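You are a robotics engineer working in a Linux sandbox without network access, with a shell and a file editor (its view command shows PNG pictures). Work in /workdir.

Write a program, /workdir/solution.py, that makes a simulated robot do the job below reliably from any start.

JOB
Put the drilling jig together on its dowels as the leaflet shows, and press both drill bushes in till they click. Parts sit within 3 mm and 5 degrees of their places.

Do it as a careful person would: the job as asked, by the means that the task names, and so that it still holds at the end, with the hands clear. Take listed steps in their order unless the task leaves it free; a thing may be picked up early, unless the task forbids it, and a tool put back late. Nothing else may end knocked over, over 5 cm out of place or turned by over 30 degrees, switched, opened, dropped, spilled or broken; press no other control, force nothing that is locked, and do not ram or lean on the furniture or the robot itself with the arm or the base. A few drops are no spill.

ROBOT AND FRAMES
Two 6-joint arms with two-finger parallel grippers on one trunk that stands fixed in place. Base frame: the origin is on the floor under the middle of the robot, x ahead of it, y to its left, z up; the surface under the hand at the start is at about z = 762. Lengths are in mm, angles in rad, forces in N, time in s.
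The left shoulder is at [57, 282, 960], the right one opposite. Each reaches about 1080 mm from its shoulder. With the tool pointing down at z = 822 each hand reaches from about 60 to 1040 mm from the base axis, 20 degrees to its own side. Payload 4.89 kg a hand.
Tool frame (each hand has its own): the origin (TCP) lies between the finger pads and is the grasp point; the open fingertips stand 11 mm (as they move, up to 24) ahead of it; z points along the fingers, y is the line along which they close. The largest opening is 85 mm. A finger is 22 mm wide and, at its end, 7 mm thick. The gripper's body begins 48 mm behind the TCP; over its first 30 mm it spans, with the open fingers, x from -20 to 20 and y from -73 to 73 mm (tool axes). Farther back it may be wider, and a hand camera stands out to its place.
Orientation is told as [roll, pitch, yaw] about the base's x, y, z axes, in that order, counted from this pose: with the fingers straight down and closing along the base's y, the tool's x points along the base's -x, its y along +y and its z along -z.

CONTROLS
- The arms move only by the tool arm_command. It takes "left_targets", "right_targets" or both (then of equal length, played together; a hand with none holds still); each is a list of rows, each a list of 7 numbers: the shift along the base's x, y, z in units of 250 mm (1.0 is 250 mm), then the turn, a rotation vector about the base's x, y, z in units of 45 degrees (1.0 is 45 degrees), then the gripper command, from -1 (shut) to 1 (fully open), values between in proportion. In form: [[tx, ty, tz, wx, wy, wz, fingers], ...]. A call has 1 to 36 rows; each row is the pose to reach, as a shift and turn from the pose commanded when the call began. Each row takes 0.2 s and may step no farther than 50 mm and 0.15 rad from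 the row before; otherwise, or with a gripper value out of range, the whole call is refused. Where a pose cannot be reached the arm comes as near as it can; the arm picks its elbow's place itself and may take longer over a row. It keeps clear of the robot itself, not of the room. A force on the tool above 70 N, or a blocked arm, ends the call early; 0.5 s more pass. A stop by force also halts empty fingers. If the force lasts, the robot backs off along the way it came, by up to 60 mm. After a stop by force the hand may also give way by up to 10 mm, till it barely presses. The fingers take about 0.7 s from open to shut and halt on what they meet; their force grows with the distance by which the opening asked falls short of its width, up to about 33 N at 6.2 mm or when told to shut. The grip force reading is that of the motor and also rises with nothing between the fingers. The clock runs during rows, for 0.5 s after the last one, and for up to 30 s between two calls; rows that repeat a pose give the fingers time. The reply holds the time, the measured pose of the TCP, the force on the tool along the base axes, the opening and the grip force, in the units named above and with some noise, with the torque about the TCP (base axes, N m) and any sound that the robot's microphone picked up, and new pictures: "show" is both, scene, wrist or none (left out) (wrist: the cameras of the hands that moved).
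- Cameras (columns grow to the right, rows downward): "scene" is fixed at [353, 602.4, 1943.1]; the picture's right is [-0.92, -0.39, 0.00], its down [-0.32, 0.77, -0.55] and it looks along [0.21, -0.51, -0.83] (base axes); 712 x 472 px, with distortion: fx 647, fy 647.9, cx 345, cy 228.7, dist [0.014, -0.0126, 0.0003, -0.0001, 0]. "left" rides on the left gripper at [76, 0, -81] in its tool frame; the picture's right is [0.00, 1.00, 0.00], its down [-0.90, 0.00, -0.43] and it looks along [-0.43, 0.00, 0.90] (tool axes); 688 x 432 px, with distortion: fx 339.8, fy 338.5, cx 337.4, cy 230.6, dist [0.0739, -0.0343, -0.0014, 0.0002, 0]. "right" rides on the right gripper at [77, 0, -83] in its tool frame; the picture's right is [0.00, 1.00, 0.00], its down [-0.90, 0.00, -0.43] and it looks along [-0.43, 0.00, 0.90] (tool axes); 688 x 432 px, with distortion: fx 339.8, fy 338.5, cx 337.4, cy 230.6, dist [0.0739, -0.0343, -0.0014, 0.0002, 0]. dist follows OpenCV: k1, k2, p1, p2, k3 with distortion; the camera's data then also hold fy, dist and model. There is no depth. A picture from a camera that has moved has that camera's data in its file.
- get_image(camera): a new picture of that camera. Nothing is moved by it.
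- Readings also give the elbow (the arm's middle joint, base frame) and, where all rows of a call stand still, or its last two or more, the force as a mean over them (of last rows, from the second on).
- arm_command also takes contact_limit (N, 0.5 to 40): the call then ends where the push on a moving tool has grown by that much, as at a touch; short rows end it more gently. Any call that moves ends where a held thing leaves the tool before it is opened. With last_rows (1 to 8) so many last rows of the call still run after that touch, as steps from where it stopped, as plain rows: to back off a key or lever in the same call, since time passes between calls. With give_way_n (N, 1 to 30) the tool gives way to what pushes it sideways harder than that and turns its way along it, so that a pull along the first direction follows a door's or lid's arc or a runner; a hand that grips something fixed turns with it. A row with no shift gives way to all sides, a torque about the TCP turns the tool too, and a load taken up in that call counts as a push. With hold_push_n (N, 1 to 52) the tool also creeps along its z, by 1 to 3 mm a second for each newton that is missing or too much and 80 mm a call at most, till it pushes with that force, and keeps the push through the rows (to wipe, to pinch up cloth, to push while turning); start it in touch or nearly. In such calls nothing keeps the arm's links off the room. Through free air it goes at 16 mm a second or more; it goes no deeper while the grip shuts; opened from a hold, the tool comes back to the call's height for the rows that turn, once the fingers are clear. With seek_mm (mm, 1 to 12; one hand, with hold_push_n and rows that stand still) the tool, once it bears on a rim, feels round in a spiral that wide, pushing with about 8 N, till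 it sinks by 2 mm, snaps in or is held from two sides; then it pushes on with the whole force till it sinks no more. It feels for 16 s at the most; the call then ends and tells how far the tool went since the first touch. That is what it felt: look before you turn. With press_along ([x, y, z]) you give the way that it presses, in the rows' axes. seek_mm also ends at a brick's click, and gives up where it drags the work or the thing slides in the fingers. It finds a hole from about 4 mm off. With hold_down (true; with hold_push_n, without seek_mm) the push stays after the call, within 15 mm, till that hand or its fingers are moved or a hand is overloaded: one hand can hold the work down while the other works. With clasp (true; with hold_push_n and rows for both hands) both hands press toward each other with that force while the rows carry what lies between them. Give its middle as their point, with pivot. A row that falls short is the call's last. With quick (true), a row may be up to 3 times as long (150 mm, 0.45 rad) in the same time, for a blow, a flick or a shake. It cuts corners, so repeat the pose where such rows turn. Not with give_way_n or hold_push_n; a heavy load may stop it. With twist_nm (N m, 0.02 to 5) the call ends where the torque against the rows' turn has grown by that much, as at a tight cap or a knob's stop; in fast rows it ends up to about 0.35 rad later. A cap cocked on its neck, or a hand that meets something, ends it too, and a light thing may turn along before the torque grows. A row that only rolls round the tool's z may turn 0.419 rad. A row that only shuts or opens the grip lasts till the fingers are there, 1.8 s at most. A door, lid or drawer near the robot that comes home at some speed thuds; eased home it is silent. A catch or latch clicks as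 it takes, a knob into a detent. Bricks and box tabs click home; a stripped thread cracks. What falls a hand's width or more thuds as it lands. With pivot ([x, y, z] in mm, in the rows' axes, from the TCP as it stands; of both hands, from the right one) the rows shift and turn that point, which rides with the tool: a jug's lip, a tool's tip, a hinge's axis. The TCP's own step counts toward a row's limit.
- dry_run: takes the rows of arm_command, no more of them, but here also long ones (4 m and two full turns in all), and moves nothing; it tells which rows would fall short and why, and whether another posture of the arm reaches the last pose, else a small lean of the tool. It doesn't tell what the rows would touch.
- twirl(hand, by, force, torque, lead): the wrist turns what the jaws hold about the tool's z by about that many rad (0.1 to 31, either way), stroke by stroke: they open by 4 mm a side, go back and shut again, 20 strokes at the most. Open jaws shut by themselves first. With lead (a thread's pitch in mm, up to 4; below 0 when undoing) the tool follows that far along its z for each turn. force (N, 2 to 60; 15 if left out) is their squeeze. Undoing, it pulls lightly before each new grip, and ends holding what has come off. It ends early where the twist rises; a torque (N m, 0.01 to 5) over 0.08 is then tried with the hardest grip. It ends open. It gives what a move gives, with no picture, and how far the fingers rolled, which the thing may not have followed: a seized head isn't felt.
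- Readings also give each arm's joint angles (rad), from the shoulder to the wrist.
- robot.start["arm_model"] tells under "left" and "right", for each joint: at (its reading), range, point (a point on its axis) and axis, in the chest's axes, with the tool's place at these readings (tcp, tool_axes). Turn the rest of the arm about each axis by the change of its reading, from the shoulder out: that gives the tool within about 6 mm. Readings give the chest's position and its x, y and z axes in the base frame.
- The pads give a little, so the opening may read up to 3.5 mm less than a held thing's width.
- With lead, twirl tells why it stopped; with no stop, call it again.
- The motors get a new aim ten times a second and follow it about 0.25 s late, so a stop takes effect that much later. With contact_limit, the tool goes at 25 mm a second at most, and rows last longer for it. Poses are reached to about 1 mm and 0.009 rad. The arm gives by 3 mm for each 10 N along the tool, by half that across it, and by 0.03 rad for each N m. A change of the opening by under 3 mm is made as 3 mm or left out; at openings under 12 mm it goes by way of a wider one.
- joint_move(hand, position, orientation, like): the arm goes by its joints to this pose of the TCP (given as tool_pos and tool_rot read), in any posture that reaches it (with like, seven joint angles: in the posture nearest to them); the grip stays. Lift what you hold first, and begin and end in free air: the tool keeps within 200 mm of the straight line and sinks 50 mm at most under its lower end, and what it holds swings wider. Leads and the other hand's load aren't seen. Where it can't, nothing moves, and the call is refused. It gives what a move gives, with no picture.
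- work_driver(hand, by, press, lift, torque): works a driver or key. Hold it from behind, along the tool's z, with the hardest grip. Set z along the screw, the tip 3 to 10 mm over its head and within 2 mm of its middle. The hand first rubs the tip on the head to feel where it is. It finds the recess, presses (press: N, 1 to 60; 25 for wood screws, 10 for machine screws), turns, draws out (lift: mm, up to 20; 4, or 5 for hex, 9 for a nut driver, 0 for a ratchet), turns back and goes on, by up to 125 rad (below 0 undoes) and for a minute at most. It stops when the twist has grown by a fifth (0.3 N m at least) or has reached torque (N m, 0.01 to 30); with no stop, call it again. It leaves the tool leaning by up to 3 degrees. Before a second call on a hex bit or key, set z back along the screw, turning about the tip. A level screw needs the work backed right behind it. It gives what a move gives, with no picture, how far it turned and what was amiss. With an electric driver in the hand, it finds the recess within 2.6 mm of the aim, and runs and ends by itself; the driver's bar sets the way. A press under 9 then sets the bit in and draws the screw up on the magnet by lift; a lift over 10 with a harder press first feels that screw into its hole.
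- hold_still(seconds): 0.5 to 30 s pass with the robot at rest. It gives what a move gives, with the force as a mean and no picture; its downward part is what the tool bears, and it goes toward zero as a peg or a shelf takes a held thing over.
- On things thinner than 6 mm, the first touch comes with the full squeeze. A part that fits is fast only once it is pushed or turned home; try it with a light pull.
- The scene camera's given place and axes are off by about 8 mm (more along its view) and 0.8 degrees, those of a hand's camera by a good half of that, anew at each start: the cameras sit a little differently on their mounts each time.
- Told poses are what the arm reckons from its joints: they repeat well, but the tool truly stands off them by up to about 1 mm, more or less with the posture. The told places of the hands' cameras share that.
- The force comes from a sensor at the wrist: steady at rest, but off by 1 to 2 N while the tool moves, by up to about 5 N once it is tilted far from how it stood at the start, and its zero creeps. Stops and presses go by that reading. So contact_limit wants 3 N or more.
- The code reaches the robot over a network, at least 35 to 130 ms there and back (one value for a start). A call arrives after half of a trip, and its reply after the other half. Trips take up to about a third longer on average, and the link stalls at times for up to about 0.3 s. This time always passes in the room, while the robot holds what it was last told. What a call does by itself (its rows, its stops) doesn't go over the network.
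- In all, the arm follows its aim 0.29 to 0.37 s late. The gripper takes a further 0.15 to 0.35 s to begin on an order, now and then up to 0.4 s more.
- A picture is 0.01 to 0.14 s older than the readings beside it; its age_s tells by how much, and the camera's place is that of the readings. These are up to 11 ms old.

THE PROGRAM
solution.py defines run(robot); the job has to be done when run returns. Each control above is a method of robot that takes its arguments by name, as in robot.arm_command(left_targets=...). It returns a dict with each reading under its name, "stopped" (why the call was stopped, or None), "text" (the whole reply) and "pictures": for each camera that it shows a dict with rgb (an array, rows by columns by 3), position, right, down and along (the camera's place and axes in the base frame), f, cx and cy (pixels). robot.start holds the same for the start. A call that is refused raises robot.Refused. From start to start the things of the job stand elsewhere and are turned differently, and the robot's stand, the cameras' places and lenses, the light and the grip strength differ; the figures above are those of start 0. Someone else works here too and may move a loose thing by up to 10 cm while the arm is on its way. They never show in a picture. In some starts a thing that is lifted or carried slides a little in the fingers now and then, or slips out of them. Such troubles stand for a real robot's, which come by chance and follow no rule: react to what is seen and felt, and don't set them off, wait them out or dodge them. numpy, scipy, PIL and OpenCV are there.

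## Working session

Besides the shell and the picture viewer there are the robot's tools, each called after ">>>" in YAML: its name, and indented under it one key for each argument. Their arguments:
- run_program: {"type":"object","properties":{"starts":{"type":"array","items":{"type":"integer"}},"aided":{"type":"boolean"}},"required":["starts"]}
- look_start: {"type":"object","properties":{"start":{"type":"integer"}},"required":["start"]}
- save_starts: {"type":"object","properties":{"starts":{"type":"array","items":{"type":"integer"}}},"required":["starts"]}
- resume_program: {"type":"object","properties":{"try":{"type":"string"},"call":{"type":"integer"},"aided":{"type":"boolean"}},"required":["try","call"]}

Start 0 reads:
time_s: 0.0
left_tool_pos: [525.7, 274.7, 1037.8]
left_tool_rot: [-0.002, -0.002, 0.0]
left_contact_force: [0.0, 0.2, 0.2]
left_moment: [-0.02, 0.0, 0.0]
left_finger_gap: 85.2
left_gripper_force: 0.1
left_joint angles: [0.024, -0.021, 0.0, 1.864, 1.843, 1.569, 0.023]
left_elbow: [50.8, 412.9, 1385.0]
right_tool_pos: [546.8, -273.1, 1065.7]
right_tool_rot: [0.0, 0.0, 0.0]
right_contact_force: [0.1, -0.1, 0.0]
right_moment: [0.0, 0.01, 0.0]
right_finger_gap: 85.2
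right_gripper_force: 0.0
right_joint angles: [0.026, 0.014, 0.0, 1.756, 1.77, 1.571, 0.026]
right_elbow: [65.9, -413.1, 1385.0]
chest position: [0.0, -0.1, 960.1]
chest axes: [[1.0, -0.0002, 0.0], [0.0002, 1.0, 0.0], [0.0, 0.0, 1.0]]
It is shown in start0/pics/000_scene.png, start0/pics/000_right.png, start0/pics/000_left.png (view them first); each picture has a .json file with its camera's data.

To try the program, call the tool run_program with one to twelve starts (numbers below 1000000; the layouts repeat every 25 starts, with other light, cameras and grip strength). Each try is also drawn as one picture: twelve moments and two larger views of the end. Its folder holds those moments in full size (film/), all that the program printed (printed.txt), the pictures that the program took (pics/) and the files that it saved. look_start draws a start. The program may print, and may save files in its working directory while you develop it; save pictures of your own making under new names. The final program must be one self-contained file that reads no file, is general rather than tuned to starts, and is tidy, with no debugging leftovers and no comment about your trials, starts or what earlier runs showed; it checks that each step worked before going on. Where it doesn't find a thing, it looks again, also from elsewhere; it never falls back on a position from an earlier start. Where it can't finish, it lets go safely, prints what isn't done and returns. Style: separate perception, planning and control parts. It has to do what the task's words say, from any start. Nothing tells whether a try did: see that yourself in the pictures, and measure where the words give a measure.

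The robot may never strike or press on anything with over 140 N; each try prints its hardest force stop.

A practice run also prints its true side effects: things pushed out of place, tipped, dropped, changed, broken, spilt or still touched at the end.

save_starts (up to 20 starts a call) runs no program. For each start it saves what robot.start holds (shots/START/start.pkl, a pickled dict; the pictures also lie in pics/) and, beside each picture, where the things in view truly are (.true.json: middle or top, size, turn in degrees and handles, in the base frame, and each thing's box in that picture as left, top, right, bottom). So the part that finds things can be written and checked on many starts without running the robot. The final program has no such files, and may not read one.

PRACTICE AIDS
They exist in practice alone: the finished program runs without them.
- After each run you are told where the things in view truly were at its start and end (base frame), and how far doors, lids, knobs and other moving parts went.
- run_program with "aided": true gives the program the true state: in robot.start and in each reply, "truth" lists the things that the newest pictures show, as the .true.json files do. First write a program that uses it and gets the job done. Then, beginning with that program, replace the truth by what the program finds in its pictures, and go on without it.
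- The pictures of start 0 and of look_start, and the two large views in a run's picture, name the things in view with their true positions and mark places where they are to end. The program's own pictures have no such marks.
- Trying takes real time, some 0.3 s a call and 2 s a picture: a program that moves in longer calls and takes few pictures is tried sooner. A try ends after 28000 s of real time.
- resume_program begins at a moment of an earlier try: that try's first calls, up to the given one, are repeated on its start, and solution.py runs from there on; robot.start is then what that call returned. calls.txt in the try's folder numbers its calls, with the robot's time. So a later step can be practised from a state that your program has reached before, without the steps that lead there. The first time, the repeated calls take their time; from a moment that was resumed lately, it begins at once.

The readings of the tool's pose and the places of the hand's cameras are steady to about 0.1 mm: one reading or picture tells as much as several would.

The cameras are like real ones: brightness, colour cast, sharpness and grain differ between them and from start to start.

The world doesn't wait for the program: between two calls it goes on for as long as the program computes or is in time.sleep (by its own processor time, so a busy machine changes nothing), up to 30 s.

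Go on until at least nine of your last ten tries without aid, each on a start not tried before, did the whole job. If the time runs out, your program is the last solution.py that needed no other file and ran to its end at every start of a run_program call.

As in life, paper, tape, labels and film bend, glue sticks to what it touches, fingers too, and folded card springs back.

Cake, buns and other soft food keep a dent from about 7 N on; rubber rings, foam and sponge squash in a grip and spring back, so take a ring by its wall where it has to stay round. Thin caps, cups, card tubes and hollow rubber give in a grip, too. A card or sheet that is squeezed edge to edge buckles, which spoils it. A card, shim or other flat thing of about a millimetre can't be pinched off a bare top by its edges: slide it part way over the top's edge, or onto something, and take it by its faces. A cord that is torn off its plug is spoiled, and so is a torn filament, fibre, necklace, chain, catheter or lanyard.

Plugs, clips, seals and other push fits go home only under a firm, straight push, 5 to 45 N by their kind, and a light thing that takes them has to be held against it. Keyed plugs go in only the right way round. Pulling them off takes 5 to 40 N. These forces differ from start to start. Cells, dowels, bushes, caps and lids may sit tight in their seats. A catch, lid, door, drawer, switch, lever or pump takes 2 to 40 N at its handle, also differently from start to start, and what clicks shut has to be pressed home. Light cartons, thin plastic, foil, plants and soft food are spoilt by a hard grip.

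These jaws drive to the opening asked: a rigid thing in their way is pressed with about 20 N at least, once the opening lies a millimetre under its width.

```bash
cd /workdir; ls -laR . | head -50; cat start0/pics/*.json; nproc; python3 -V; python3 -c "import cv2, scipy, numpy; print(cv2.__version__, scipy.__version__, numpy.__version__)"
```

```text
.:
total 16
drwxr-xr-x  4 agent agent 4096 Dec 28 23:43 .
drwxr-xr-x 22 root  root  4096 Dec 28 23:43 ..
drwxr-xr-x  2 agent agent 4096 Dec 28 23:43 pics
drwxr-xr-x  3 agent agent 4096 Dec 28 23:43 start0

./pics:
total 8
drwxr-xr-x 2 agent agent 4096 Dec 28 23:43 .
drwxr-xr-x 4 agent agent 4096 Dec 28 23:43 ..

./start0:
total 12
drwxr-xr-x 3 agent agent 4096 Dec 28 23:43 .
drwxr-xr-x 4 agent agent 4096 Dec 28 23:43 ..
drwxr-xr-x 2 agent agent 4096 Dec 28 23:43 pics

./start0/pics:
total 1316
drwxr-xr-x 2 agent agent   4096 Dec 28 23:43 .
drwxr-xr-x 3 agent agent   4096 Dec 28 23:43 ..
-rw-r--r-- 1 agent agent    271 Jan  1  1970 000_left.json
-rw-r--r-- 1 agent agent 394149 Jan  1  1970 000_left.png
-rw-r--r-- 1 agent agent    272 Jan  1  1970 000_right.json
-rw-r--r-- 1 agent agent 390977 Jan  1  1970 000_right.png
-rw-r--r-- 1 agent agent    275 Jan  1  1970 000_scene.json
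-rw-r--r-- 1 agent agent 535998 Jan  1  1970 000_scene.png
{"position": [449.3, 274.8, 1118.8], "right": [0.0004, 1.0, -0.0], "down": [0.9022, -0.0003, 0.4314], "along": [0.4314, -0.0001, -0.9022], "f": 339.8, "cx": 337.4, "cy": 230.6, "fy": 338.5, "dist": [0.0739, -0.0343, -0.0014, 0.0002, 0], "model": "radial", "age_s": 0.098}{"position": [470.4, -272.7, 1148.9], "right": [-0.0005, 1.0, 0.001], "down": [0.9022, 0.0001, 0.4311], "along": [0.4311, 0.0012, -0.9022], "f": 339.8, "cx": 337.4, "cy": 230.6, "fy": 338.5, "dist": [0.0739, -0.0343, -0.0014, 0.0002, 0], "model": "radial", "age_s": 0.113}{"position": [353.0, 602.4, 1943.1], "right": [-0.9218, -0.3876, 0.0], "down": [-0.3231, 0.7684, -0.5524], "along": [0.2141, -0.5092, -0.8336], "f": 647.0, "cx": 345.0, "cy": 228.7, "fy": 647.9, "dist": [0.014, -0.0126, 0.0003, -0.0001, 0], "model": "radial", "age_s": 0.096}2
Python 3.13.15
4.12.0 1.16.1 2.3.5
```

View /workdir/start0/pics/000_scene.png

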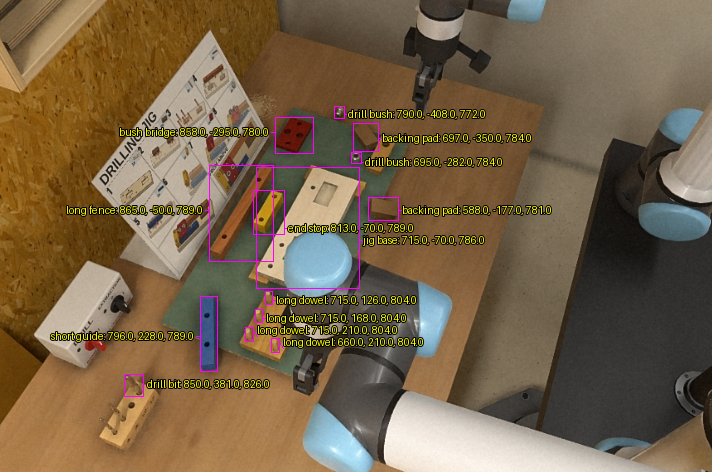

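View /workdir/start0/pics/000_right.png

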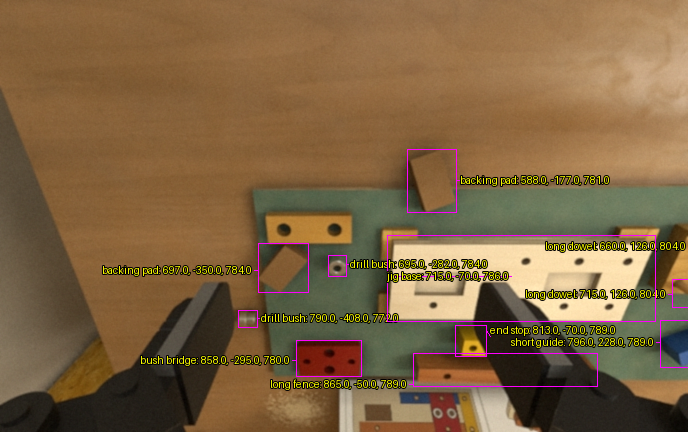

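View /workdir/start0/pics/000_left.png

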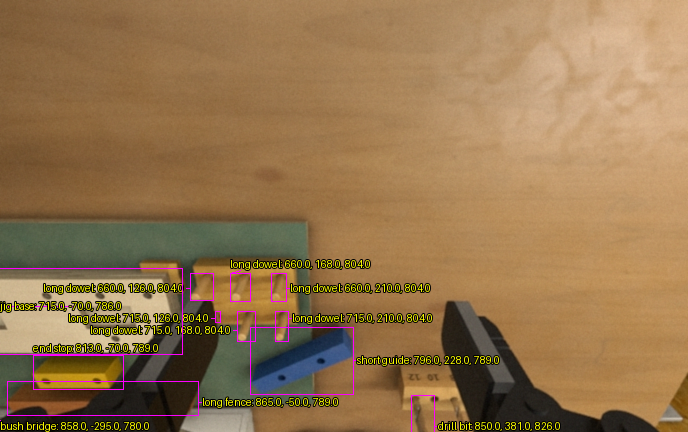

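>>> save_starts:
  starts: [0,1,2,3,4,5,6,7,8,9,10,11]

```text
shots/0: start.pkl, pics/000_scene.true.json, pics/000_right.true.json, pics/000_left.true.json
shots/1: start.pkl, pics/000_scene.true.json, pics/000_right.true.json, pics/000_left.true.json
shots/2: start.pkl, pics/000_scene.true.json, pics/000_right.true.json, pics/000_left.true.json
shots/3: start.pkl, pics/000_scene.true.json, pics/000_right.true.json, pics/000_left.true.json
shots/4: start.pkl, pics/000_scene.true.json, pics/000_right.true.json, pics/000_left.true.json
shots/5: start.pkl, pics/000_scene.true.json, pics/000_right.true.json, pics/000_left.true.json
shots/6: start.pkl, pics/000_scene.true.json, pics/000_right.true.json, pics/000_left.true.json
shots/7: start.pkl, pics/000_scene.true.json, pics/000_right.true.json, pics/000_left.true.json
shots/8: start.pkl, pics/000_scene.true.json, pics/000_right.true.json, pics/000_left.true.json
shots/9: start.pkl, pics/000_scene.true.json, pics/000_right.true.json, pics/000_left.true.json
shots/10: start.pkl, pics/000_scene.true.json, pics/000_right.true.json, pics/000_left.true.json
shots/11: start.pkl, pics/000_scene.true.json, pics/000_right.true.json, pics/000_left.true.json
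```

```bash
cd /workdir; ls -R shots/0; cat shots/0/pics/000_scene.true.json; echo; python3 -c "
import pickle
d=pickle.load(open('shots/0/start.pkl','rb'))
for k,v in d.items():
    if k=='pictures':
        for c,p in v.items(): print(c,{a:(b if a!='rgb' else b.shape) for a,b in p.items()})
    else: print(k,':',v)
"
```

```text
shots/0:
pics
start.pkl

shots/0/pics:
000_left.json
000_left.png
000_left.true.json
000_right.json
000_right.png
000_right.true.json
000_scene.json
000_scene.png
000_scene.true.json
{"time_s": 0.0, "things": [{"name": "backing pad", "centre": [588.0, -177.0, 781.0], "size": [60.0, 34.0, 20.0], "yaw": 20.0, "tilt": 17, "foot_top_z": [762.0, 800.0], "box": [368, 197, 398, 220]}, {"name": "backing pad", "centre": [697.0, -350.0, 784.0], "size": [60.0, 34.0, 20.0], "yaw": 142.0, "tilt": 0, "foot_top_z": [774.0, 794.0], "box": [353, 123, 378, 151]}, {"name": "long dowel", "centre": [660.0, 210.0, 804.0], "size": [10.0, 10.0, 60.0], "yaw": -90.0, "tilt": 0, "foot_top_z": [774.0, 834.0], "box": [271, 338, 279, 352]}, {"name": "long dowel", "centre": [660.0, 168.0, 804.0], "size": [10.0, 10.0, 60.0], "yaw": -90.0, "tilt": 0, "foot_top_z": [774.0, 834.0]}, {"name": "long dowel", "centre": [660.0, 126.0, 804.0], "size": [10.0, 10.0, 60.0], "yaw": -90.0, "tilt": 0, "foot_top_z": [774.0, 834.0]}, {"name": "long dowel", "centre": [715.0, 210.0, 804.0], "size": [10.0, 10.0, 60.0], "yaw": -90.0, "tilt": 0, "foot_top_z": [774.0, 834.0], "box": [245, 327, 253, 341]}, {"name": "long dowel", "centre": [715.0, 168.0, 804.0], "size": [10.0, 10.0, 60.0], "yaw": -90.0, "tilt": 0, "foot_top_z": [774.0, 834.0], "box": [255, 309, 262, 322]}, {"name": "long dowel", "centre": [715.0, 126.0, 804.0], "size": [10.0, 10.0, 60.0], "yaw": -90.0, "tilt": 0, "foot_top_z": [774.0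, 834.0], "box": [265, 291, 272, 304]}, {"name": "long fence", "centre": [865.0, -50.0, 789.0], "size": [240.0, 26.0, 30.0], "yaw": -90.0, "tilt": 0, "foot_top_z": [774.0, 804.0], "box": [209, 165, 273, 261]}, {"name": "short guide", "centre": [796.0, 228.0, 789.0], "size": [140.0, 26.0, 30.0], "yaw": 119.0, "tilt": 0, "foot_top_z": [774.0, 804.0], "box": [200, 296, 217, 371]}, {"name": "end stop", "centre": [813.0, -70.0, 789.0], "size": [91.0, 26.0, 30.0], "yaw": -90.0, "tilt": 0, "foot_top_z": [774.0, 804.0], "box": [253, 190, 284, 234]}, {"name": "bush bridge", "centre": [858.0, -295.0, 780.0], "size": [58.0, 91.0, 12.0], "yaw": 0.0, "tilt": 0, "foot_top_z": [774.0, 786.0], "box": [275, 117, 313, 153]}, {"name": "drill bush", "centre": [695.0, -282.0, 784.0], "size": [22.0, 21.0, 21.0], "yaw": 81.0, "tilt": 0, "foot_top_z": [774.0, 795.0], "box": [351, 152, 361, 163]}, {"name": "drill bush", "centre": [790.0, -408.0, 772.0], "size": [22.0, 21.0, 21.0], "yaw": 2.0, "tilt": 90, "foot_top_z": [758.0, 787.0], "box": [334, 106, 344, 118]}, {"name": "jig base", "centre": [715.0, -70.0, 786.0], "size": [290.0, 110.0, 24.0], "yaw": -90.0, "tilt": 0, "foot_top_z": [774.0, 798.0], "box": [256, 167, 359, 288]}, {"name": "drill bit", "centre": [850.0, 381.0, 826.0], "size": [12.0, 12.0, 113.0], "yaw": -90.0, "tilt": 180, "foot_top_z": [770.0, 883.0], "box": [124, 374, 143, 396]}]}
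stopped : None
text : time_s: 0.0
left_tool_pos: [525.7, 274.7, 1037.8]
left_tool_rot: [-0.002, -0.002, 0.0]
left_contact_force: [0.0, 0.2, 0.2]
left_moment: [-0.02, 0.0, 0.0]
left_finger_gap: 85.2
left_gripper_force: 0.1
left_joint angles: [0.024, -0.021, 0.0, 1.864, 1.843, 1.569, 0.023]
left_elbow: [50.8, 412.9, 1385.0]
right_tool_pos: [546.8, -273.1, 1065.7]
right_tool_rot: [0.0, 0.0, 0.0]
right_contact_force: [0.1, -0.1, 0.0]
right_moment: [0.0, 0.01, 0.0]
right_finger_gap: 85.2
right_gripper_force: 0.0
right_joint angles: [0.026, 0.014, 0.0, 1.756, 1.77, 1.571, 0.026]
right_elbow: [65.9, -413.1, 1385.0]
chest position: [0.0, -0.1, 960.1]
chest axes: [[1.0, -0.0002, 0.0], [0.0002, 1.0, 0.0], [0.0, 0.0, 1.0]]
time_s : 0.0
left_tool_pos : [525.7, 274.7, 1037.8]
left_tool_rot : [-0.002, -0.002, 0.0]
left_contact_force : [0.0, 0.2, 0.2]
left_moment : [-0.02, 0.0, 0.0]
left_finger_gap : 85.2
left_gripper_force : 0.1
left_joint angles : [0.024, -0.021, 0.0, 1.864, 1.843, 1.569, 0.023]
left_elbow : [50.8, 412.9, 1385.0]
right_tool_pos : [546.8, -273.1, 1065.7]
right_tool_rot : [0.0, 0.0, 0.0]
right_contact_force : [0.1, -0.1, 0.0]
right_moment : [0.0, 0.01, 0.0]
right_finger_gap : 85.2
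right_gripper_force : 0.0
right_joint angles : [0.026, 0.014, 0.0, 1.756, 1.77, 1.571, 0.026]
right_elbow : [65.9, -413.1, 1385.0]
chest position : [0.0, -0.1, 960.1]
chest axes : [[1.0, -0.0002, 0.0], [0.0002, 1.0, 0.0], [0.0, 0.0, 1.0]]
scene {'position': array([ 353. ,  602.4, 1943.1]), 'right': array([-0.9218, -0.3876,  0.    ]), 'down': array([-0.3231,  0.7684, -0.5524]), 'along': array([ 0.2141, -0.5092, -0.8336]), 'f': 647.0, 'cx': 345.0, 'cy': 228.7, 'fy': 647.9, 'dist': array([ 0.014 , -0.0126,  0.0003, -0.0001,  0.    ]), 'model': 'radial', 'age_s': 0.096, 'rgb': (472, 712, 3)}
right {'position': array([ 470.4, -272.7, 1148.9]), 'right': array([-5.e-04,  1.e+00,  1.e-03]), 'down': array([9.022e-01, 1.000e-04, 4.311e-01]), 'along': array([ 0.4311,  0.0012, -0.9022]), 'f': 339.8, 'cx': 337.4, 'cy': 230.6, 'fy': 338.5, 'dist': array([ 0.0739, -0.0343, -0.0014,  0.0002,  0.    ]), 'model': 'radial', 'age_s': 0.113, 'rgb': (432, 688, 3)}
left {'position': array([ 449.3,  274.8, 1118.8]), 'right': array([ 4.e-04,  1.e+00, -0.e+00]), 'down': array([ 9.022e-01, -3.000e-04,  4.314e-01]), 'along': array([ 4.314e-01, -1.000e-04, -9.022e-01]), 'f': 339.8, 'cx': 337.4, 'cy': 230.6, 'fy': 338.5, 'dist': array([ 0.0739, -0.0343, -0.0014,  0.0002,  0.    ]), 'model': 'radial', 'age_s': 0.098, 'rgb': (432, 688, 3)}
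arm_model : {'left': {'at': [0.02391, -0.02129, 0.00017, 1.86384, 1.84377, 1.56992, 0.02339], 'range': [[-2.96706, 2.96706], [-1.65806, 1.95477], [0.0, 0.0], [0.03491, 2.86234], [-1.15192, 4.76475], [-2.96706, 2.96706], [-3.05433, 3.05433]], 'point': [[60.0, 420.0, 0.0], [56.7, 282.0, 0.0], [56.7, 282.0, 0.0], [50.8, 413.2, 424.9], [428.3, 404.2, 319.7], [425.3, 277.2, 319.7], [525.3, 274.8, 219.8]], 'axis': [[0.0, 0.0, -1.0], [0.0239, 0.9997, 0.0], [0.0, 0.0, 0.0], [0.0239, 0.9997, 0.0], [-0.0239, -0.9997, 0.0], [0.9997, -0.0239, 0.0012], [-0.0012, 0.0009, 1.0]], 'slides': [False, False, False, False, False, False, False], 'tcp': [525.5, 274.6, 77.8], 'tool_axes': [[-1.0, 0.0006, -0.0012], [0.0006, 1.0, -0.0009], [0.0012, -0.0009, -1.0]]}, 'right': {'at': [0.0267, 0.01396, 0.0, 1.7551, 1.76959, 1.57062, 0.02635], 'range': [[-2.96706, 2.96706], [-1.65806, 1.95477], [0.0, 0.0], [0.03491, 2.86234], [-1.15192, 4.76475], [-2.96706, 2.96706], [-3.05433, 3.05433]], 'point': [[60.0, -420.0, 0.0], [56.3, -282.0, 0.0], [56.3, -282.0, 0.0], [65.7, -412.8, 425.0], [449.9, -402.6, 347.8], [446.5, -275.6, 347.8], [546.5, -273.0, 247.8]], 'axis': [[0.0, 0.0, 1.0], [-0.0267, 0.9996, 0.0], [0.0, 0.0, 0.0], [-0.0267, 0.9996, 0.0], [0.0267, -0.9996, 0.0], [-0.9996, -0.0267, -0.0006], [0.0006, 0.0001, -1.0]], 'slides': [False, False, False, False, False, False, False], 'tcp': [546.6, -272.9, 105.8], 'tool_axes': [[-1.0, -0.0003, -0.0006], [-0.0003, 1.0, 0.0001], [0.0006, 0.0001, -1.0]]}}
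```

>>> save_starts:
  starts: [12,13,14,15,16,17,18,19,20,21,22,23,24]

```text
shots/12: start.pkl, pics/000_scene.true.json, pics/000_right.true.json, pics/000_left.true.json
shots/13: start.pkl, pics/000_scene.true.json, pics/000_right.true.json, pics/000_left.true.json
shots/14: start.pkl, pics/000_scene.true.json, pics/000_right.true.json, pics/000_left.true.json
shots/15: start.pkl, pics/000_scene.true.json, pics/000_right.true.json, pics/000_left.true.json
shots/16: start.pkl, pics/000_scene.true.json, pics/000_right.true.json, pics/000_left.true.json
shots/17: start.pkl, pics/000_scene.true.json, pics/000_right.true.json, pics/000_left.true.json
shots/18: start.pkl, pics/000_scene.true.json, pics/000_right.true.json, pics/000_left.true.json
shots/19: start.pkl, pics/000_scene.true.json, pics/000_right.true.json, pics/000_left.true.json
shots/20: start.pkl, pics/000_scene.true.json, pics/000_right.true.json, pics/000_left.true.json
shots/21: start.pkl, pics/000_scene.true.json, pics/000_right.true.json, pics/000_left.true.json
shots/22: start.pkl, pics/000_scene.true.json, pics/000_right.true.json, pics/000_left.true.json
shots/23: start.pkl, pics/000_scene.true.json, pics/000_right.true.json, pics/000_left.true.json
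shots/24: start.pkl, pics/000_scene.true.json, pics/000_right.true.json, pics/000_left.true.json
```

```bash
cd /workdir; mkdir -p tmp; cat > tmp/mont.py <<'E'
import pickle, numpy as np, cv2, json
for g in range(0,25,6):
    ims=[]
    for s in range(g,min(g+6,25)):
        d=pickle.load(open(f'shots/{s}/start.pkl','rb'))
        im=d['pictures']['scene']['rgb'][:,:,::-1].copy()
        cv2.putText(im,str(s),(5,25),0,1,(0,255,0),2)
        ims.append(im)
    while len(ims)<6: ims.append(ims[0]*0)
    cv2.imwrite(f'tmp/m{g}.png',np.vstack([np.hstack(ims[i:i+2]) for i in (0,2,4)]))
for s in range(25):
    seen={}
    for c in ('scene','left','right'):
        t=json.load(open(f'shots/{s}/pics/000_{c}.true.json'))
        for x in t['things']: seen[(x['name'],tuple(x['centre']))]=x
    d=pickle.load(open(f'shots/{s}/start.pkl','rb'))
    print('---',s,d['left_tool_pos'],d['right_tool_pos'],d['pictures']['scene']['position'])
    dw=[x for x in seen.values() if 'dowel' in x['name']]
    print('  dowels',len(dw),set((x['name'],tuple(x['size']),x['tilt'],x['centre'][2]) for x in dw),[tuple(x['centre'][:2]) for x in dw])
    if s<8:
      for x in seen.values():
        if 'dowel' not in x['name']: print('  ',x['name'],x['centre'],x['size'],x['yaw'],x['tilt'],x['foot_top_z'])
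E
python3 tmp/mont.py
```

```text
--- 0 [525.7, 274.7, 1037.8] [546.8, -273.1, 1065.7] [ 353.   602.4 1943.1]
  dowels 6 {('long dowel', (10.0, 10.0, 60.0), 0, 804.0)} [(660.0, 210.0), (660.0, 168.0), (660.0, 126.0), (715.0, 210.0), (715.0, 168.0), (715.0, 126.0)]
   backing pad [588.0, -177.0, 781.0] [60.0, 34.0, 20.0] 20.0 17 [762.0, 800.0]
   backing pad [697.0, -350.0, 784.0] [60.0, 34.0, 20.0] 142.0 0 [774.0, 794.0]
   long fence [865.0, -50.0, 789.0] [240.0, 26.0, 30.0] -90.0 0 [774.0, 804.0]
   short guide [796.0, 228.0, 789.0] [140.0, 26.0, 30.0] 119.0 0 [774.0, 804.0]
   end stop [813.0, -70.0, 789.0] [91.0, 26.0, 30.0] -90.0 0 [774.0, 804.0]
   bush bridge [858.0, -295.0, 780.0] [58.0, 91.0, 12.0] 0.0 0 [774.0, 786.0]
   drill bush [695.0, -282.0, 784.0] [22.0, 21.0, 21.0] 81.0 0 [774.0, 795.0]
   drill bush [790.0, -408.0, 772.0] [22.0, 21.0, 21.0] 2.0 90 [758.0, 787.0]
   jig base [715.0, -70.0, 786.0] [290.0, 110.0, 24.0] -90.0 0 [774.0, 798.0]
   drill bit [850.0, 381.0, 826.0] [12.0, 12.0, 113.0] -90.0 180 [770.0, 883.0]
--- 1 [532.8, 174.4, 1106.0] [575.8, -270.5, 1030.6] [ 229.4  864.  1633.2]
  dowels 6 {('long dowel', (10.0, 10.0, 60.0), 0, 804.0)} [(660.0, 210.0), (660.0, 168.0), (660.0, 126.0), (715.0, 210.0), (715.0, 168.0), (715.0, 126.0)]
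   backing pad [673.0, -389.0, 781.0] [60.0, 34.0, 20.0] -158.0 22 [762.0, 801.0]
   backing pad [715.0, -267.0, 784.0] [60.0, 34.0, 20.0] 175.0 0 [774.0, 794.0]
   long fence [865.0, -50.0, 789.0] [240.0, 26.0, 30.0] -90.0 0 [774.0, 804.0]
   short guide [565.0, 83.0, 775.0] [140.0, 26.0, 30.0] 86.0 90 [762.0, 788.0]
   end stop [813.0, -70.0, 789.0] [91.0, 26.0, 30.0] -90.0 0 [774.0, 804.0]
   bush bridge [898.0, -367.0, 780.0] [58.0, 91.0, 12.0] 179.0 0 [774.0, 786.0]
   drill bush [777.0, -389.0, 773.0] [22.0, 21.0, 21.0] 28.0 4 [761.0, 784.0]
   drill bush [864.0, -213.0, 784.0] [22.0, 21.0, 21.0] 163.0 0 [774.0, 795.0]
   jig base [715.0, -70.0, 786.0] [290.0, 110.0, 24.0] -90.0 0 [774.0, 798.0]
   drilling jig board [750.0, -70.0, 778.0] [620.0, 300.0, 32.0] -90.0 0 [762.0, 794.0]
--- 2 [537.2, 303.8, 1077.1] [547.4, -120.2, 1118.5] [ 566.6  725.1 1532.3]
  dowels 6 {('long dowel', (10.0, 10.0, 60.0), 0, 804.0)} [(760.0, 310.0), (760.0, 268.0), (760.0, 226.0), (815.0, 310.0), (815.0, 268.0), (815.0, 226.0)]
   backing pad [912.0, -99.0, 784.0] [60.0, 34.0, 20.0] -101.0 0 [774.0, 794.0]
   backing pad [687.0, -245.0, 778.0] [60.0, 34.0, 20.0] 89.0 28 [762.0, 795.0]
   long fence [965.0, 50.0, 789.0] [240.0, 26.0, 30.0] -90.0 0 [774.0, 804.0]
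   short guide [945.0, 330.0, 789.0] [140.0, 26.0, 30.0] -74.0 0 [774.0, 804.0]
   end stop [860.0, -191.0, 789.0] [91.0, 26.0, 30.0] 36.0 0 [774.0, 804.0]
   bush bridge [982.0, -246.0, 780.0] [58.0, 91.0, 12.0] 125.0 0 [774.0, 786.0]
   drill bush [776.0, -178.0, 784.0] [22.0, 21.0, 21.0] 144.0 0 [774.0, 795.0]
   drill bush [714.0, -49.0, 784.0] [22.0, 21.0, 21.0] 36.0 0 [774.0, 795.0]
--- 3 [550.1, 108.3, 1107.1] [508.9, -235.3, 1061.6] [ 585.2 -738.1 1562.5]
  dowels 6 {('long dowel', (10.0, 10.0, 60.0), 0, 804.0)} [(760.0, 160.0), (760.0, 118.0), (760.0, 76.0), (815.0, 160.0), (815.0, 118.0), (815.0, 76.0)]
   backing pad [1012.0, -411.0, 780.0] [60.0, 34.0, 20.0] -118.0 19 [762.0, 799.0]
   backing pad [819.0, -314.0, 784.0] [60.0, 34.0, 20.0] 95.0 0 [774.0, 794.0]
   long fence [940.0, -306.0, 789.0] [240.0, 26.0, 30.0] 96.0 0 [774.0, 804.0]
   short guide [957.0, 55.0, 789.0] [140.0, 26.0, 30.0] -107.0 0 [774.0, 804.0]
   end stop [687.0, -35.0, 786.0] [91.0, 26.0, 30.0] 131.0 14 [762.0, 810.0]
   bush bridge [713.0, -249.0, 780.0] [58.0, 91.0, 12.0] 5.0 0 [774.0, 786.0]
   drill bush [653.0, -327.0, 772.0] [22.0, 21.0, 21.0] -51.0 180 [762.0, 783.0]
   drill bush [774.0, -341.0, 784.0] [22.0, 21.0, 21.0] 95.0 0 [774.0, 795.0]
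   jig base [815.0, -120.0, 786.0] [290.0, 110.0, 24.0] -90.0 0 [774.0, 798.0]
--- 4 [587.2, 346.5, 1069.0] [631.0, -268.7, 1111.9] [ 506.6  -12.8 1782.6]
  dowels 6 {('long dowel', (10.0, 10.0, 60.0), 0, 804.0)} [(660.0, 310.0), (660.0, 268.0), (660.0, 226.0), (715.0, 310.0), (715.0, 268.0), (715.0, 226.0)]
   backing pad [722.0, -173.0, 784.0] [60.0, 34.0, 20.0] 103.0 0 [774.0, 794.0]
   backing pad [778.0, -215.0, 784.0] [60.0, 34.0, 20.0] -90.0 0 [774.0, 794.0]
   long fence [865.0, 50.0, 789.0] [240.0, 26.0, 30.0] -90.0 0 [774.0, 804.0]
   short guide [878.0, 279.0, 789.0] [140.0, 26.0, 30.0] -169.0 0 [774.0, 804.0]
   end stop [776.0, -316.0, 775.0] [91.0, 26.0, 30.0] 176.0 90 [762.0, 788.0]
   bush bridge [846.0, -131.0, 780.0] [58.0, 91.0, 12.0] 92.0 0 [774.0, 786.0]
   drill bush [858.0, -277.0, 784.0] [22.0, 21.0, 21.0] 118.0 0 [774.0, 795.0]
   drill bush [801.0, -58.0, 784.0] [22.0, 21.0, 21.0] 64.0 0 [774.0, 795.0]
   drill bit [850.0, 481.0, 826.0] [12.0, 12.0, 113.0] -90.0 180 [770.0, 883.0]
   drill bit [850.0, 533.0, 826.0] [8.0, 8.0, 113.0] -90.0 180 [770.0, 883.0]
--- 5 [586.2, 170.3, 1019.4] [520.0, -209.4, 1068.1] [ 483.9 -749.3 1445.5]
  dowels 6 {('long dowel', (10.0, 10.0, 60.0), 0, 804.0)} [(710.0, 210.0), (710.0, 168.0), (710.0, 126.0), (765.0, 210.0), (765.0, 168.0), (765.0, 126.0)]
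   backing pad [747.0, -352.0, 784.0] [60.0, 34.0, 20.0] -23.0 0 [774.0, 794.0]
   backing pad [845.0, -375.0, 784.0] [60.0, 34.0, 20.0] -95.0 0 [774.0, 794.0]
   long fence [915.0, -50.0, 789.0] [240.0, 26.0, 30.0] -90.0 0 [774.0, 804.0]
   short guide [854.0, 228.0, 789.0] [140.0, 26.0, 30.0] -132.0 0 [774.0, 804.0]
   end stop [863.0, -70.0, 789.0] [91.0, 26.0, 30.0] -90.0 0 [774.0, 804.0]
   bush bridge [855.0, -273.0, 780.0] [58.0, 91.0, 12.0] 180.0 0 [774.0, 786.0]
   drill bush [903.0, -396.0, 772.0] [22.0, 21.0, 21.0] 1.0 90 [759.0, 786.0]
   drill bush [655.0, -229.0, 784.0] [22.0, 21.0, 21.0] 110.0 0 [774.0, 795.0]
   jig base [765.0, -70.0, 786.0] [290.0, 110.0, 24.0] -90.0 0 [774.0, 798.0]
   drilling jig board [800.0, -70.0, 778.0] [620.0, 300.0, 32.0] -90.0 0 [762.0, 794.0]
--- 6 [538.5, 155.7, 1094.3] [572.8, -342.6, 1038.4] [ 519.3  634.  1421. ]
  dowels 6 {('long dowel', (10.0, 10.0, 60.0), 0, 804.0)} [(660.0, 210.0), (660.0, 168.0), (660.0, 126.0), (715.0, 210.0), (715.0, 168.0), (715.0, 126.0)]
   backing pad [710.0, -315.0, 784.0] [60.0, 34.0, 20.0] -90.0 0 [774.0, 794.0]
   backing pad [863.0, -210.0, 784.0] [60.0, 34.0, 20.0] 172.0 0 [774.0, 794.0]
   long fence [864.0, -23.0, 789.0] [240.0, 26.0, 30.0] -91.0 0 [774.0, 804.0]
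   short guide [835.0, 163.0, 789.0] [140.0, 26.0, 30.0] 149.0 0 [774.0, 804.0]
   end stop [585.0, -215.0, 785.0] [91.0, 26.0, 30.0] 119.0 16 [762.0, 809.0]
   bush bridge [903.0, -379.0, 780.0] [58.0, 91.0, 12.0] 160.0 25 [762.0, 797.0]
   drill bush [788.0, -371.0, 784.0] [22.0, 21.0, 21.0] 106.0 0 [774.0, 795.0]
   drill bush [827.0, -315.0, 784.0] [22.0, 21.0, 21.0] -71.0 0 [774.0, 795.0]
   jig base [715.0, -70.0, 786.0] [290.0, 110.0, 24.0] -90.0 0 [774.0, 798.0]
   drilling jig board [750.0, -70.0, 778.0] [620.0, 300.0, 32.0] -90.0 0 [762.0, 794.0]
--- 7 [506.5, 240.0, 1095.2] [607.1, -193.2, 1039.7] [ 448.5  450.7 1634.5]
  dowels 6 {('long dowel', (10.0, 10.0, 60.0), 0, 804.0)} [(710.0, 260.0), (710.0, 218.0), (710.0, 176.0), (765.0, 260.0), (765.0, 218.0), (765.0, 176.0)]
   backing pad [763.0, -287.0, 784.0] [60.0, 34.0, 20.0] 11.0 0 [774.0, 794.0]
   backing pad [786.0, -213.0, 784.0] [60.0, 34.0, 20.0] -117.0 0 [774.0, 794.0]
   long fence [915.0, 0.0, 789.0] [240.0, 26.0, 30.0] -90.0 0 [774.0, 804.0]
   short guide [828.0, 260.0, 789.0] [140.0, 26.0, 30.0] 82.0 0 [774.0, 804.0]
   end stop [863.0, -20.0, 789.0] [91.0, 26.0, 30.0] -90.0 0 [774.0, 804.0]
   bush bridge [908.0, -245.0, 780.0] [58.0, 91.0, 12.0] 0.0 0 [774.0, 786.0]
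   drill bush [638.0, -25.0, 772.0] [22.0, 21.0, 21.0] 100.0 75 [755.0, 789.0]
   drill bush [854.0, -135.0, 784.0] [22.0, 21.0, 21.0] 162.0 0 [774.0, 795.0]
   jig base [765.0, -20.0, 786.0] [290.0, 110.0, 24.0] -90.0 0 [774.0, 798.0]
   drilling jig board [800.0, -20.0, 778.0] [620.0, 300.0, 32.0] -90.0 0 [762.0, 794.0]
--- 8 [644.2, 385.4, 1052.3] [531.3, -178.5, 1122.7] [  47.3 -879.7 1580.2]
  dowels 6 {('long dowel', (10.0, 10.0, 60.0), 0, 804.0)} [(660.0, 260.0), (660.0, 218.0), (660.0, 176.0), (715.0, 260.0), (715.0, 218.0), (715.0, 176.0)]
--- 9 [621.8, 281.8, 1104.4] [589.2, -223.9, 1114.6] [ 566.2 -621.2 1523.7]
  dowels 6 {('long dowel', (10.0, 10.0, 60.0), 0, 804.0)} [(710.0, 260.0), (710.0, 218.0), (710.0, 176.0), (765.0, 260.0), (765.0, 218.0), (765.0, 176.0)]
--- 10 [586.5, 438.5, 1103.8] [527.5, -189.8, 1080.7] [ 479.3 -452.5 1603.9]
  dowels 6 {('long dowel', (10.0, 10.0, 60.0), 0, 804.0)} [(760.0, 360.0), (760.0, 318.0), (760.0, 276.0), (815.0, 360.0), (815.0, 318.0), (815.0, 276.0)]
--- 11 [613.4, 348.6, 1079.3] [638.0, -262.4, 1038.7] [ 342.1 -973.8 1565.9]
  dowels 6 {('long dowel', (10.0, 10.0, 60.0), 0, 804.0)} [(660.0, 260.0), (660.0, 218.0), (660.0, 176.0), (715.0, 260.0), (715.0, 218.0), (715.0, 176.0)]
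--- 12 [560.3, 300.2, 1102.9] [581.7, -164.5, 1057.8] [ 206.2 -648.8 1387.2]
  dowels 6 {('long dowel', (10.0, 10.0, 60.0), 0, 804.0)} [(710.0, 210.0), (710.0, 168.0), (710.0, 126.0), (765.0, 210.0), (765.0, 168.0), (765.0, 126.0)]
--- 13 [657.6, 324.8, 1070.3] [629.9, -277.2, 1082.2] [ 644.7  502.3 1691. ]
  dowels 6 {('long dowel', (10.0, 10.0, 60.0), 0, 804.0)} [(810.0, 210.0), (810.0, 168.0), (810.0, 126.0), (865.0, 210.0), (865.0, 168.0), (865.0, 126.0)]
--- 14 [501.5, 320.0, 1109.4] [530.0, -182.1, 1093.4] [ 503.2 -565.1 1560.9]
  dowels 6 {('long dowel', (10.0, 10.0, 60.0), 0, 804.0)} [(710.0, 310.0), (710.0, 268.0), (710.0, 226.0), (765.0, 310.0), (765.0, 268.0), (765.0, 226.0)]
--- 15 [514.7, 222.2, 1080.7] [541.2, -144.4, 1110.5] [ 250.5 1020.8 1630.9]
  dowels 6 {('long dowel', (10.0, 10.0, 60.0), 0, 804.0)} [(660.0, 310.0), (660.0, 268.0), (660.0, 226.0), (715.0, 310.0), (715.0, 268.0), (715.0, 226.0)]
--- 16 [505.9, 241.1, 1122.1] [665.9, -344.9, 1050.4] [ 427.1  181.8 1757.2]
  dowels 6 {('long dowel', (10.0, 10.0, 60.0), 0, 804.0)} [(660.0, 210.0), (660.0, 168.0), (660.0, 126.0), (715.0, 210.0), (715.0, 168.0), (715.0, 126.0)]
--- 17 [518.0, 215.0, 1054.6] [621.3, -239.3, 1117.6] [ 375.8  -35.3 1822.5]
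  dowels 6 {('long dowel', (10.0, 10.0, 60.0), 0, 804.0)} [(660.0, 260.0), (660.0, 218.0), (660.0, 176.0), (715.0, 260.0), (715.0, 218.0), (715.0, 176.0)]
--- 18 [601.7, 231.2, 1116.2] [505.9, -240.4, 1081.3] [ 575.8 -611.4 1513.2]
  dowels 6 {('long dowel', (10.0, 10.0, 60.0), 0, 804.0)} [(760.0, 260.0), (760.0, 218.0), (760.0, 176.0), (815.0, 260.0), (815.0, 218.0), (815.0, 176.0)]
--- 19 [485.0, 281.0, 1103.1] [655.9, -301.0, 1036.0] [ 585.1  525.9 1623.8]
  dowels 6 {('long dowel', (10.0, 10.0, 60.0), 0, 804.0)} [(760.0, 260.0), (760.0, 218.0), (760.0, 176.0), (815.0, 260.0), (815.0, 218.0), (815.0, 176.0)]
--- 20 [526.4, 190.6, 1046.9] [639.6, -389.1, 1024.6] [ 457.2  -72.5 1847.4]
  dowels 6 {('long dowel', (10.0, 10.0, 60.0), 0, 804.0)} [(660.0, 160.0), (660.0, 118.0), (660.0, 76.0), (715.0, 160.0), (715.0, 118.0), (715.0, 76.0)]
--- 21 [517.8, 351.7, 1032.0] [551.9, -96.8, 1124.0] [ 516.3  535.8 1642. ]
  dowels 6 {('long dowel', (10.0, 10.0, 60.0), 0, 804.0)} [(660.0, 310.0), (660.0, 268.0), (660.0, 226.0), (715.0, 310.0), (715.0, 268.0), (715.0, 226.0)]
--- 22 [597.7, 369.4, 1020.1] [677.8, -276.0, 1035.1] [ 435.7  921.2 1763.2]
  dowels 6 {('long dowel', (10.0, 10.0, 60.0), 0, 804.0)} [(760.0, 310.0), (760.0, 268.0), (760.0, 226.0), (815.0, 310.0), (815.0, 268.0), (815.0, 226.0)]
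--- 23 [559.9, 232.7, 1117.8] [663.4, -408.2, 1047.7] [ 578.4  587.4 1456.1]
  dowels 6 {('long dowel', (10.0, 10.0, 60.0), 0, 804.0)} [(810.0, 210.0), (810.0, 168.0), (810.0, 126.0), (865.0, 210.0), (865.0, 168.0), (865.0, 126.0)]
--- 24 [584.7, 282.5, 1094.6] [630.4, -369.3, 1099.2] [ 566.6 -162.6 1793.5]
  dowels 6 {('long dowel', (10.0, 10.0, 60.0), 0, 804.0)} [(710.0, 260.0), (710.0, 218.0), (710.0, 176.0), (765.0, 260.0), (765.0, 218.0), (765.0, 176.0)]
```

View /workdir/tmp/m0.png

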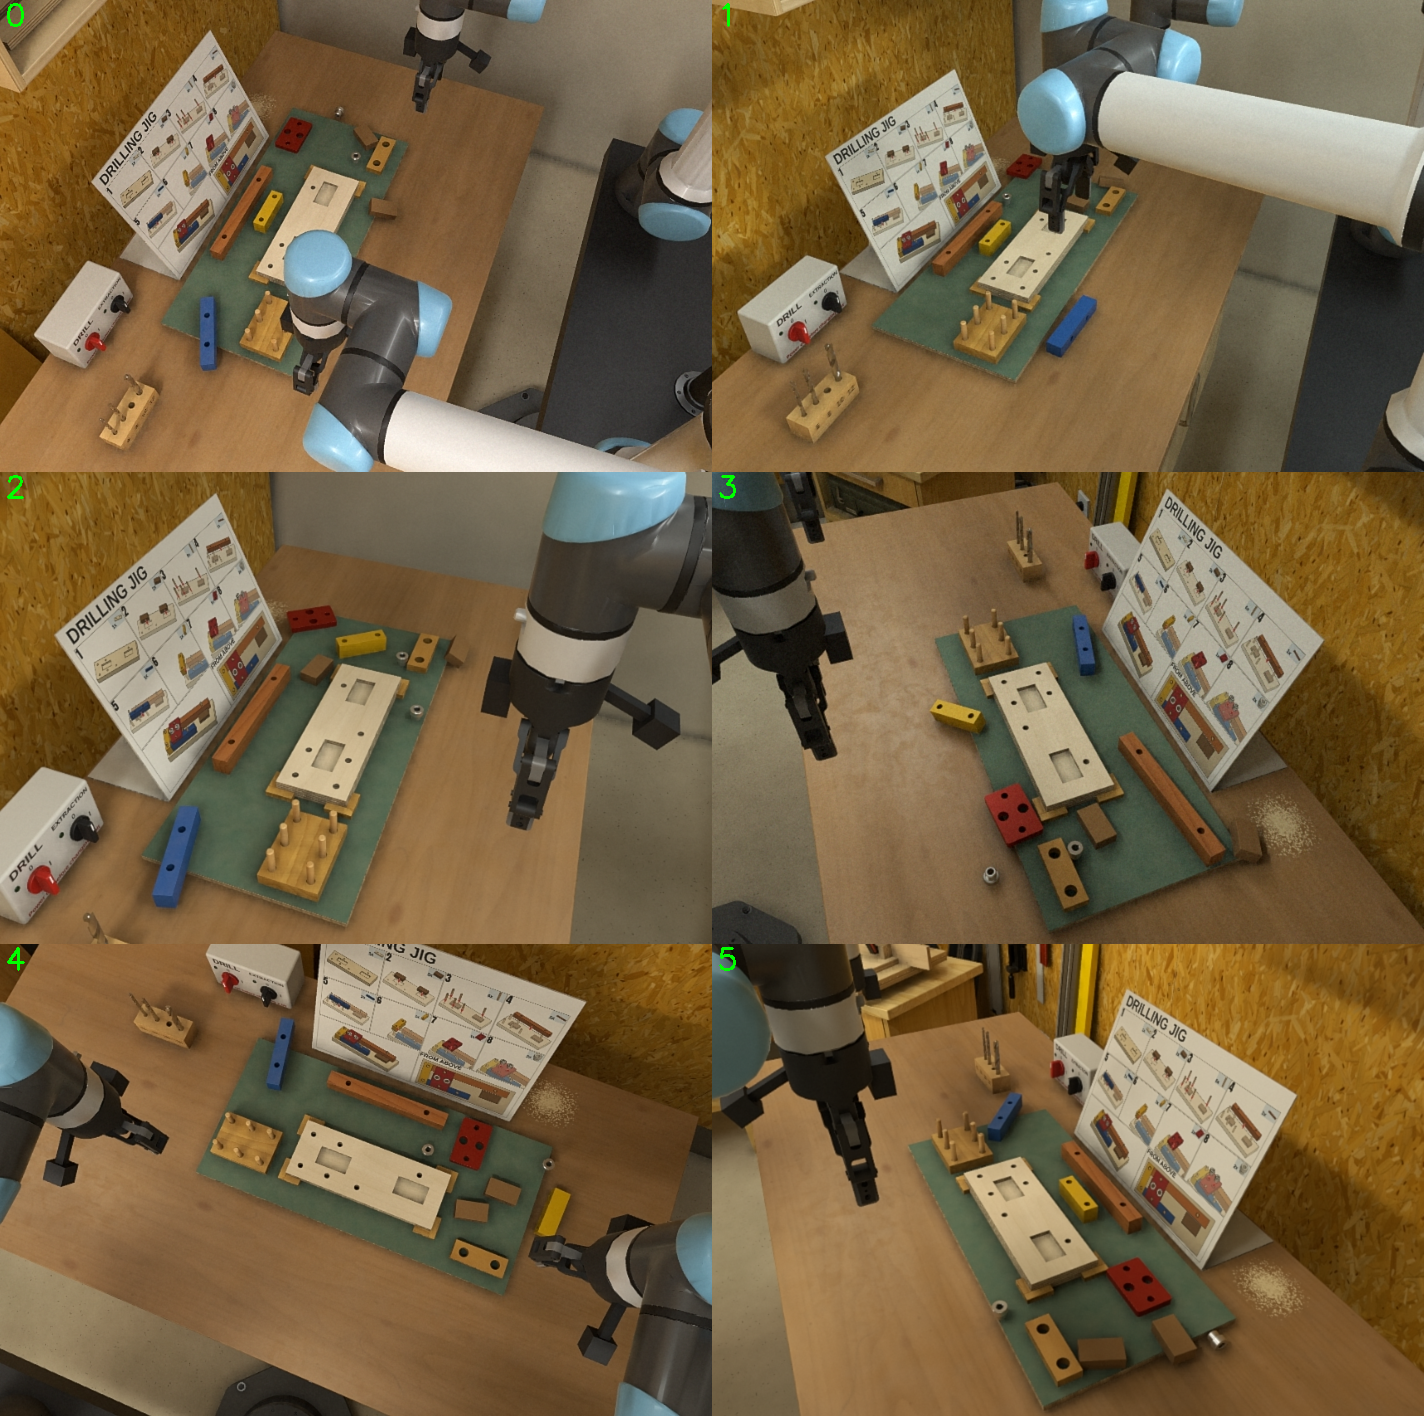

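```bash
cd /workdir; cat > tmp/list.py <<'E'
import pickle, numpy as np, json
for s in range(25):
    seen={}
    for c in ('scene','left','right'):
        t=json.load(open(f'shots/{s}/pics/000_{c}.true.json'))
        for x in t['things']: seen[(x['name'],tuple(x['centre']))]=x
    dw=np.array([x['centre'] for x in seen.values() if 'dowel' in x['name']])
    o=np.array([dw[:,0].max(),dw[:,1].max()-280])
    L=[]
    for x in seen.values():
        if 'dowel' in x['name'] or 'bit' in x['name'] or 'board' in x['name']: continue
        c=np.array(x['centre'])
        if x['name']=='jig base' and abs(c[:2]-o).max()<.5 and x['yaw']==-90: continue
        L.append(f"{x['name'].split()[-1]}({c[0]-o[0]:.0f},{c[1]-o[1]:.0f},{c[2]:.0f} y{x['yaw']:.0f}"+(f" T{x['tilt']}" if x['tilt'] else "")+")")
    print(s,o,' '.join(L))
E
python3 tmp/list.py
```

```text
0 [715. -70.] pad(-127,-107,781 y20 T17) pad(-18,-280,784 y142) fence(150,20,789 y-90) guide(81,298,789 y119) stop(98,0,789 y-90) bridge(143,-225,780 y0) bush(-20,-212,784 y81) bush(75,-338,772 y2 T90)
1 [715. -70.] pad(-42,-319,781 y-158 T22) pad(0,-197,784 y175) fence(150,20,789 y-90) guide(-150,153,775 y86 T90) stop(98,0,789 y-90) bridge(183,-297,780 y179) bush(62,-319,773 y28 T4) bush(149,-143,784 y163)
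2 [815.  30.] pad(97,-129,784 y-101) pad(-128,-275,778 y89 T28) fence(150,20,789 y-90) guide(130,300,789 y-74) stop(45,-221,789 y36) bridge(167,-276,780 y125) bush(-39,-208,784 y144) bush(-101,-79,784 y36)
3 [ 815. -120.] pad(197,-291,780 y-118 T19) pad(4,-194,784 y95) fence(125,-186,789 y96) guide(142,175,789 y-107) stop(-128,85,786 y131 T14) bridge(-102,-129,780 y5) bush(-162,-207,772 y-51 T180) bush(-41,-221,784 y95)
4 [715.  30.] pad(7,-203,784 y103) pad(63,-245,784 y-90) fence(150,20,789 y-90) guide(163,249,789 y-169) stop(61,-346,775 y176 T90) bridge(131,-161,780 y92) bush(143,-307,784 y118) bush(86,-88,784 y64)
5 [765. -70.] pad(-18,-282,784 y-23) pad(80,-305,784 y-95) fence(150,20,789 y-90) guide(89,298,789 y-132) stop(98,0,789 y-90) bridge(90,-203,780 y180) bush(138,-326,772 y1 T90) bush(-110,-159,784 y110)
6 [715. -70.] pad(-5,-245,784 y-90) pad(148,-140,784 y172) fence(149,47,789 y-91) guide(120,233,789 y149) stop(-130,-145,785 y119 T16) bridge(188,-309,780 y160 T25) bush(73,-301,784 y106) bush(112,-245,784 y-71)
7 [765. -20.] pad(-2,-267,784 y11) pad(21,-193,784 y-117) fence(150,20,789 y-90) guide(63,280,789 y82) stop(98,0,789 y-90) bridge(143,-225,780 y0) bush(-127,-5,772 y100 T75) bush(89,-115,784 y162)
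8 [715. -20.] pad(145,-169,784 y163) pad(131,-106,784 y180) fence(148,84,789 y-90) guide(98,270,789 y-170) stop(-107,-128,789 y-100) bridge(164,-275,780 y75) bush(-128,23,772 y52 T76) bush(81,-223,784 y-71)
9 [765. -20.] pad(61,-216,784 y-161) pad(58,-302,784 y-137) fence(150,20,789 y-90) guide(103,269,789 y2) stop(92,138,789 y-83) bridge(144,-172,780 y-170) bush(-103,-178,784 y96) bush(-109,-58,784 y47)
10 [815.  80.] pad(-123,-139,782 y-163 T19) pad(64,-205,784 y122) fence(150,20,789 y-90) guide(95,225,789 y-90) stop(155,265,789 y-61) bridge(143,-225,780 y0) bush(76,-351,772 y-172 T180) bush(-49,-305,785 y88)
11 [715. -20.] pad(-12,-202,784 y21) pad(47,-302,784 y-84) fence(150,20,789 y-90) guide(137,302,789 y155) stop(-125,-82,787 y5 T13) bridge(120,-151,780 y-95) bush(-124,-5,773 y86 T4) bush(-100,-181,784 y67)
12 [765. -70.] pad(-6,-203,784 y-178) pad(-126,-51,779 y88 T35) fence(150,20,789 y-90) guide(166,272,789 y15) stop(83,2,789 y-90) bridge(181,-287,780 y83) bush(-84,33,784 y-155) bush(-36,-261,784 y-135)
13 [865. -70.] pad(-128,-187,781 y-166 T16) pad(84,-322,781 y145 T18) fence(150,20,789 y-90) guide(121,267,789 y17) stop(-129,-35,786 y47 T14) bridge(195,-281,778 y111 T11) bush(-17,-183,784 y-88) bush(75,-226,784 y166)
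14 [765.  30.] pad(-23,-318,782 y82 T20) pad(-106,-141,784 y-180) fence(150,20,789 y-90) guide(89,255,789 y11) stop(105,-27,789 y-85) bridge(130,-265,780 y-42) bush(-97,15,784 y-35) bush(-107,-215,784 y163)
15 [715.  30.] pad(74,-242,784 y-109) pad(-124,-195,781 y-76 T25) fence(157,80,789 y92) guide(90,299,789 y-124) stop(-96,136,789 y-104) bridge(192,-288,779 y75 T12) bush(-110,-265,784 y101) bush(-70,-275,787 y-90)
16 [715. -70.] pad(-14,-243,784 y-63) pad(63,-245,784 y-90) fence(150,20,789 y-90) guide(76,269,789 y-127) stop(-104,-39,789 y-106) bridge(153,-281,780 y26) bush(-30,-353,772 y-55 T180) bush(84,-86,784 y-151)
17 [715. -20.] pad(-125,-86,781 y-115 T20) pad(66,-197,784 y-111) fence(150,20,789 y-90) guide(96,292,789 y-177) stop(129,212,789 y84) bridge(183,-290,780 y-105) bush(-124,-235,773 y-27 T4) bush(168,-194,784 y87)
18 [815. -20.] pad(-27,-203,784 y-95) pad(-92,16,784 y82) fence(150,20,789 y-90) guide(150,305,789 y163) stop(164,212,789 y-102) bridge(143,-225,780 y0) bush(119,-302,784 y-64) bush(-127,-138,772 y99 T75)
19 [815. -20.] pad(88,-187,784 y-173) pad(71,-275,784 y-67) fence(-150,135,775 y-88 T90) guide(115,230,789 y-149) stop(140,117,789 y138) bridge(178,-315,779 y-160 T12) bush(106,-120,784 y-18) bush(146,-235,784 y-69)
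20 [ 715. -120.] pad(-107,-85,784 y-139) pad(56,-208,784 y-85) fence(133,-32,789 y82) guide(149,286,789 y-14) stop(-112,175,789 y-71) bridge(160,-320,778 y-47 T11) bush(15,-286,784 y162) bush(11,-180,784 y103)
21 [715.  30.] pad(128,-242,784 y-111) pad(-128,-294,781 y156 T16) fence(150,20,789 y-90) guide(111,241,789 y-68) stop(98,0,789 y-90) bridge(127,-149,780 y86) bush(-103,-8,784 y172) bush(154,-308,784 y-20)
22 [815.  30.] pad(1,-321,779 y-1 T33) pad(132,-171,784 y71) fence(150,20,789 y-90) guide(140,281,789 y24) stop(98,-47,789 y-76) bridge(157,-285,780 y38) bush(40,-172,784 y-27) bush(-100,-25,784 y167)
23 [865. -70.] pad(-9,-269,784 y83) pad(-103,-148,784 y55) fence(122,-38,789 y93) guide(-98,91,789 y89) stop(108,244,789 y130) bridge(94,-250,780 y28) bush(-109,-309,784 y36) bush(-109,-12,784 y76)
24 [765. -20.] pad(5,-201,784 y93) pad(63,-245,784 y-90) fence(150,20,789 y-90) guide(-107,-20,789 y84) stop(141,231,789 y126) bridge(143,-225,780 y0) bush(156,-299,784 y-177) bush(175,-148,784 y4)
```

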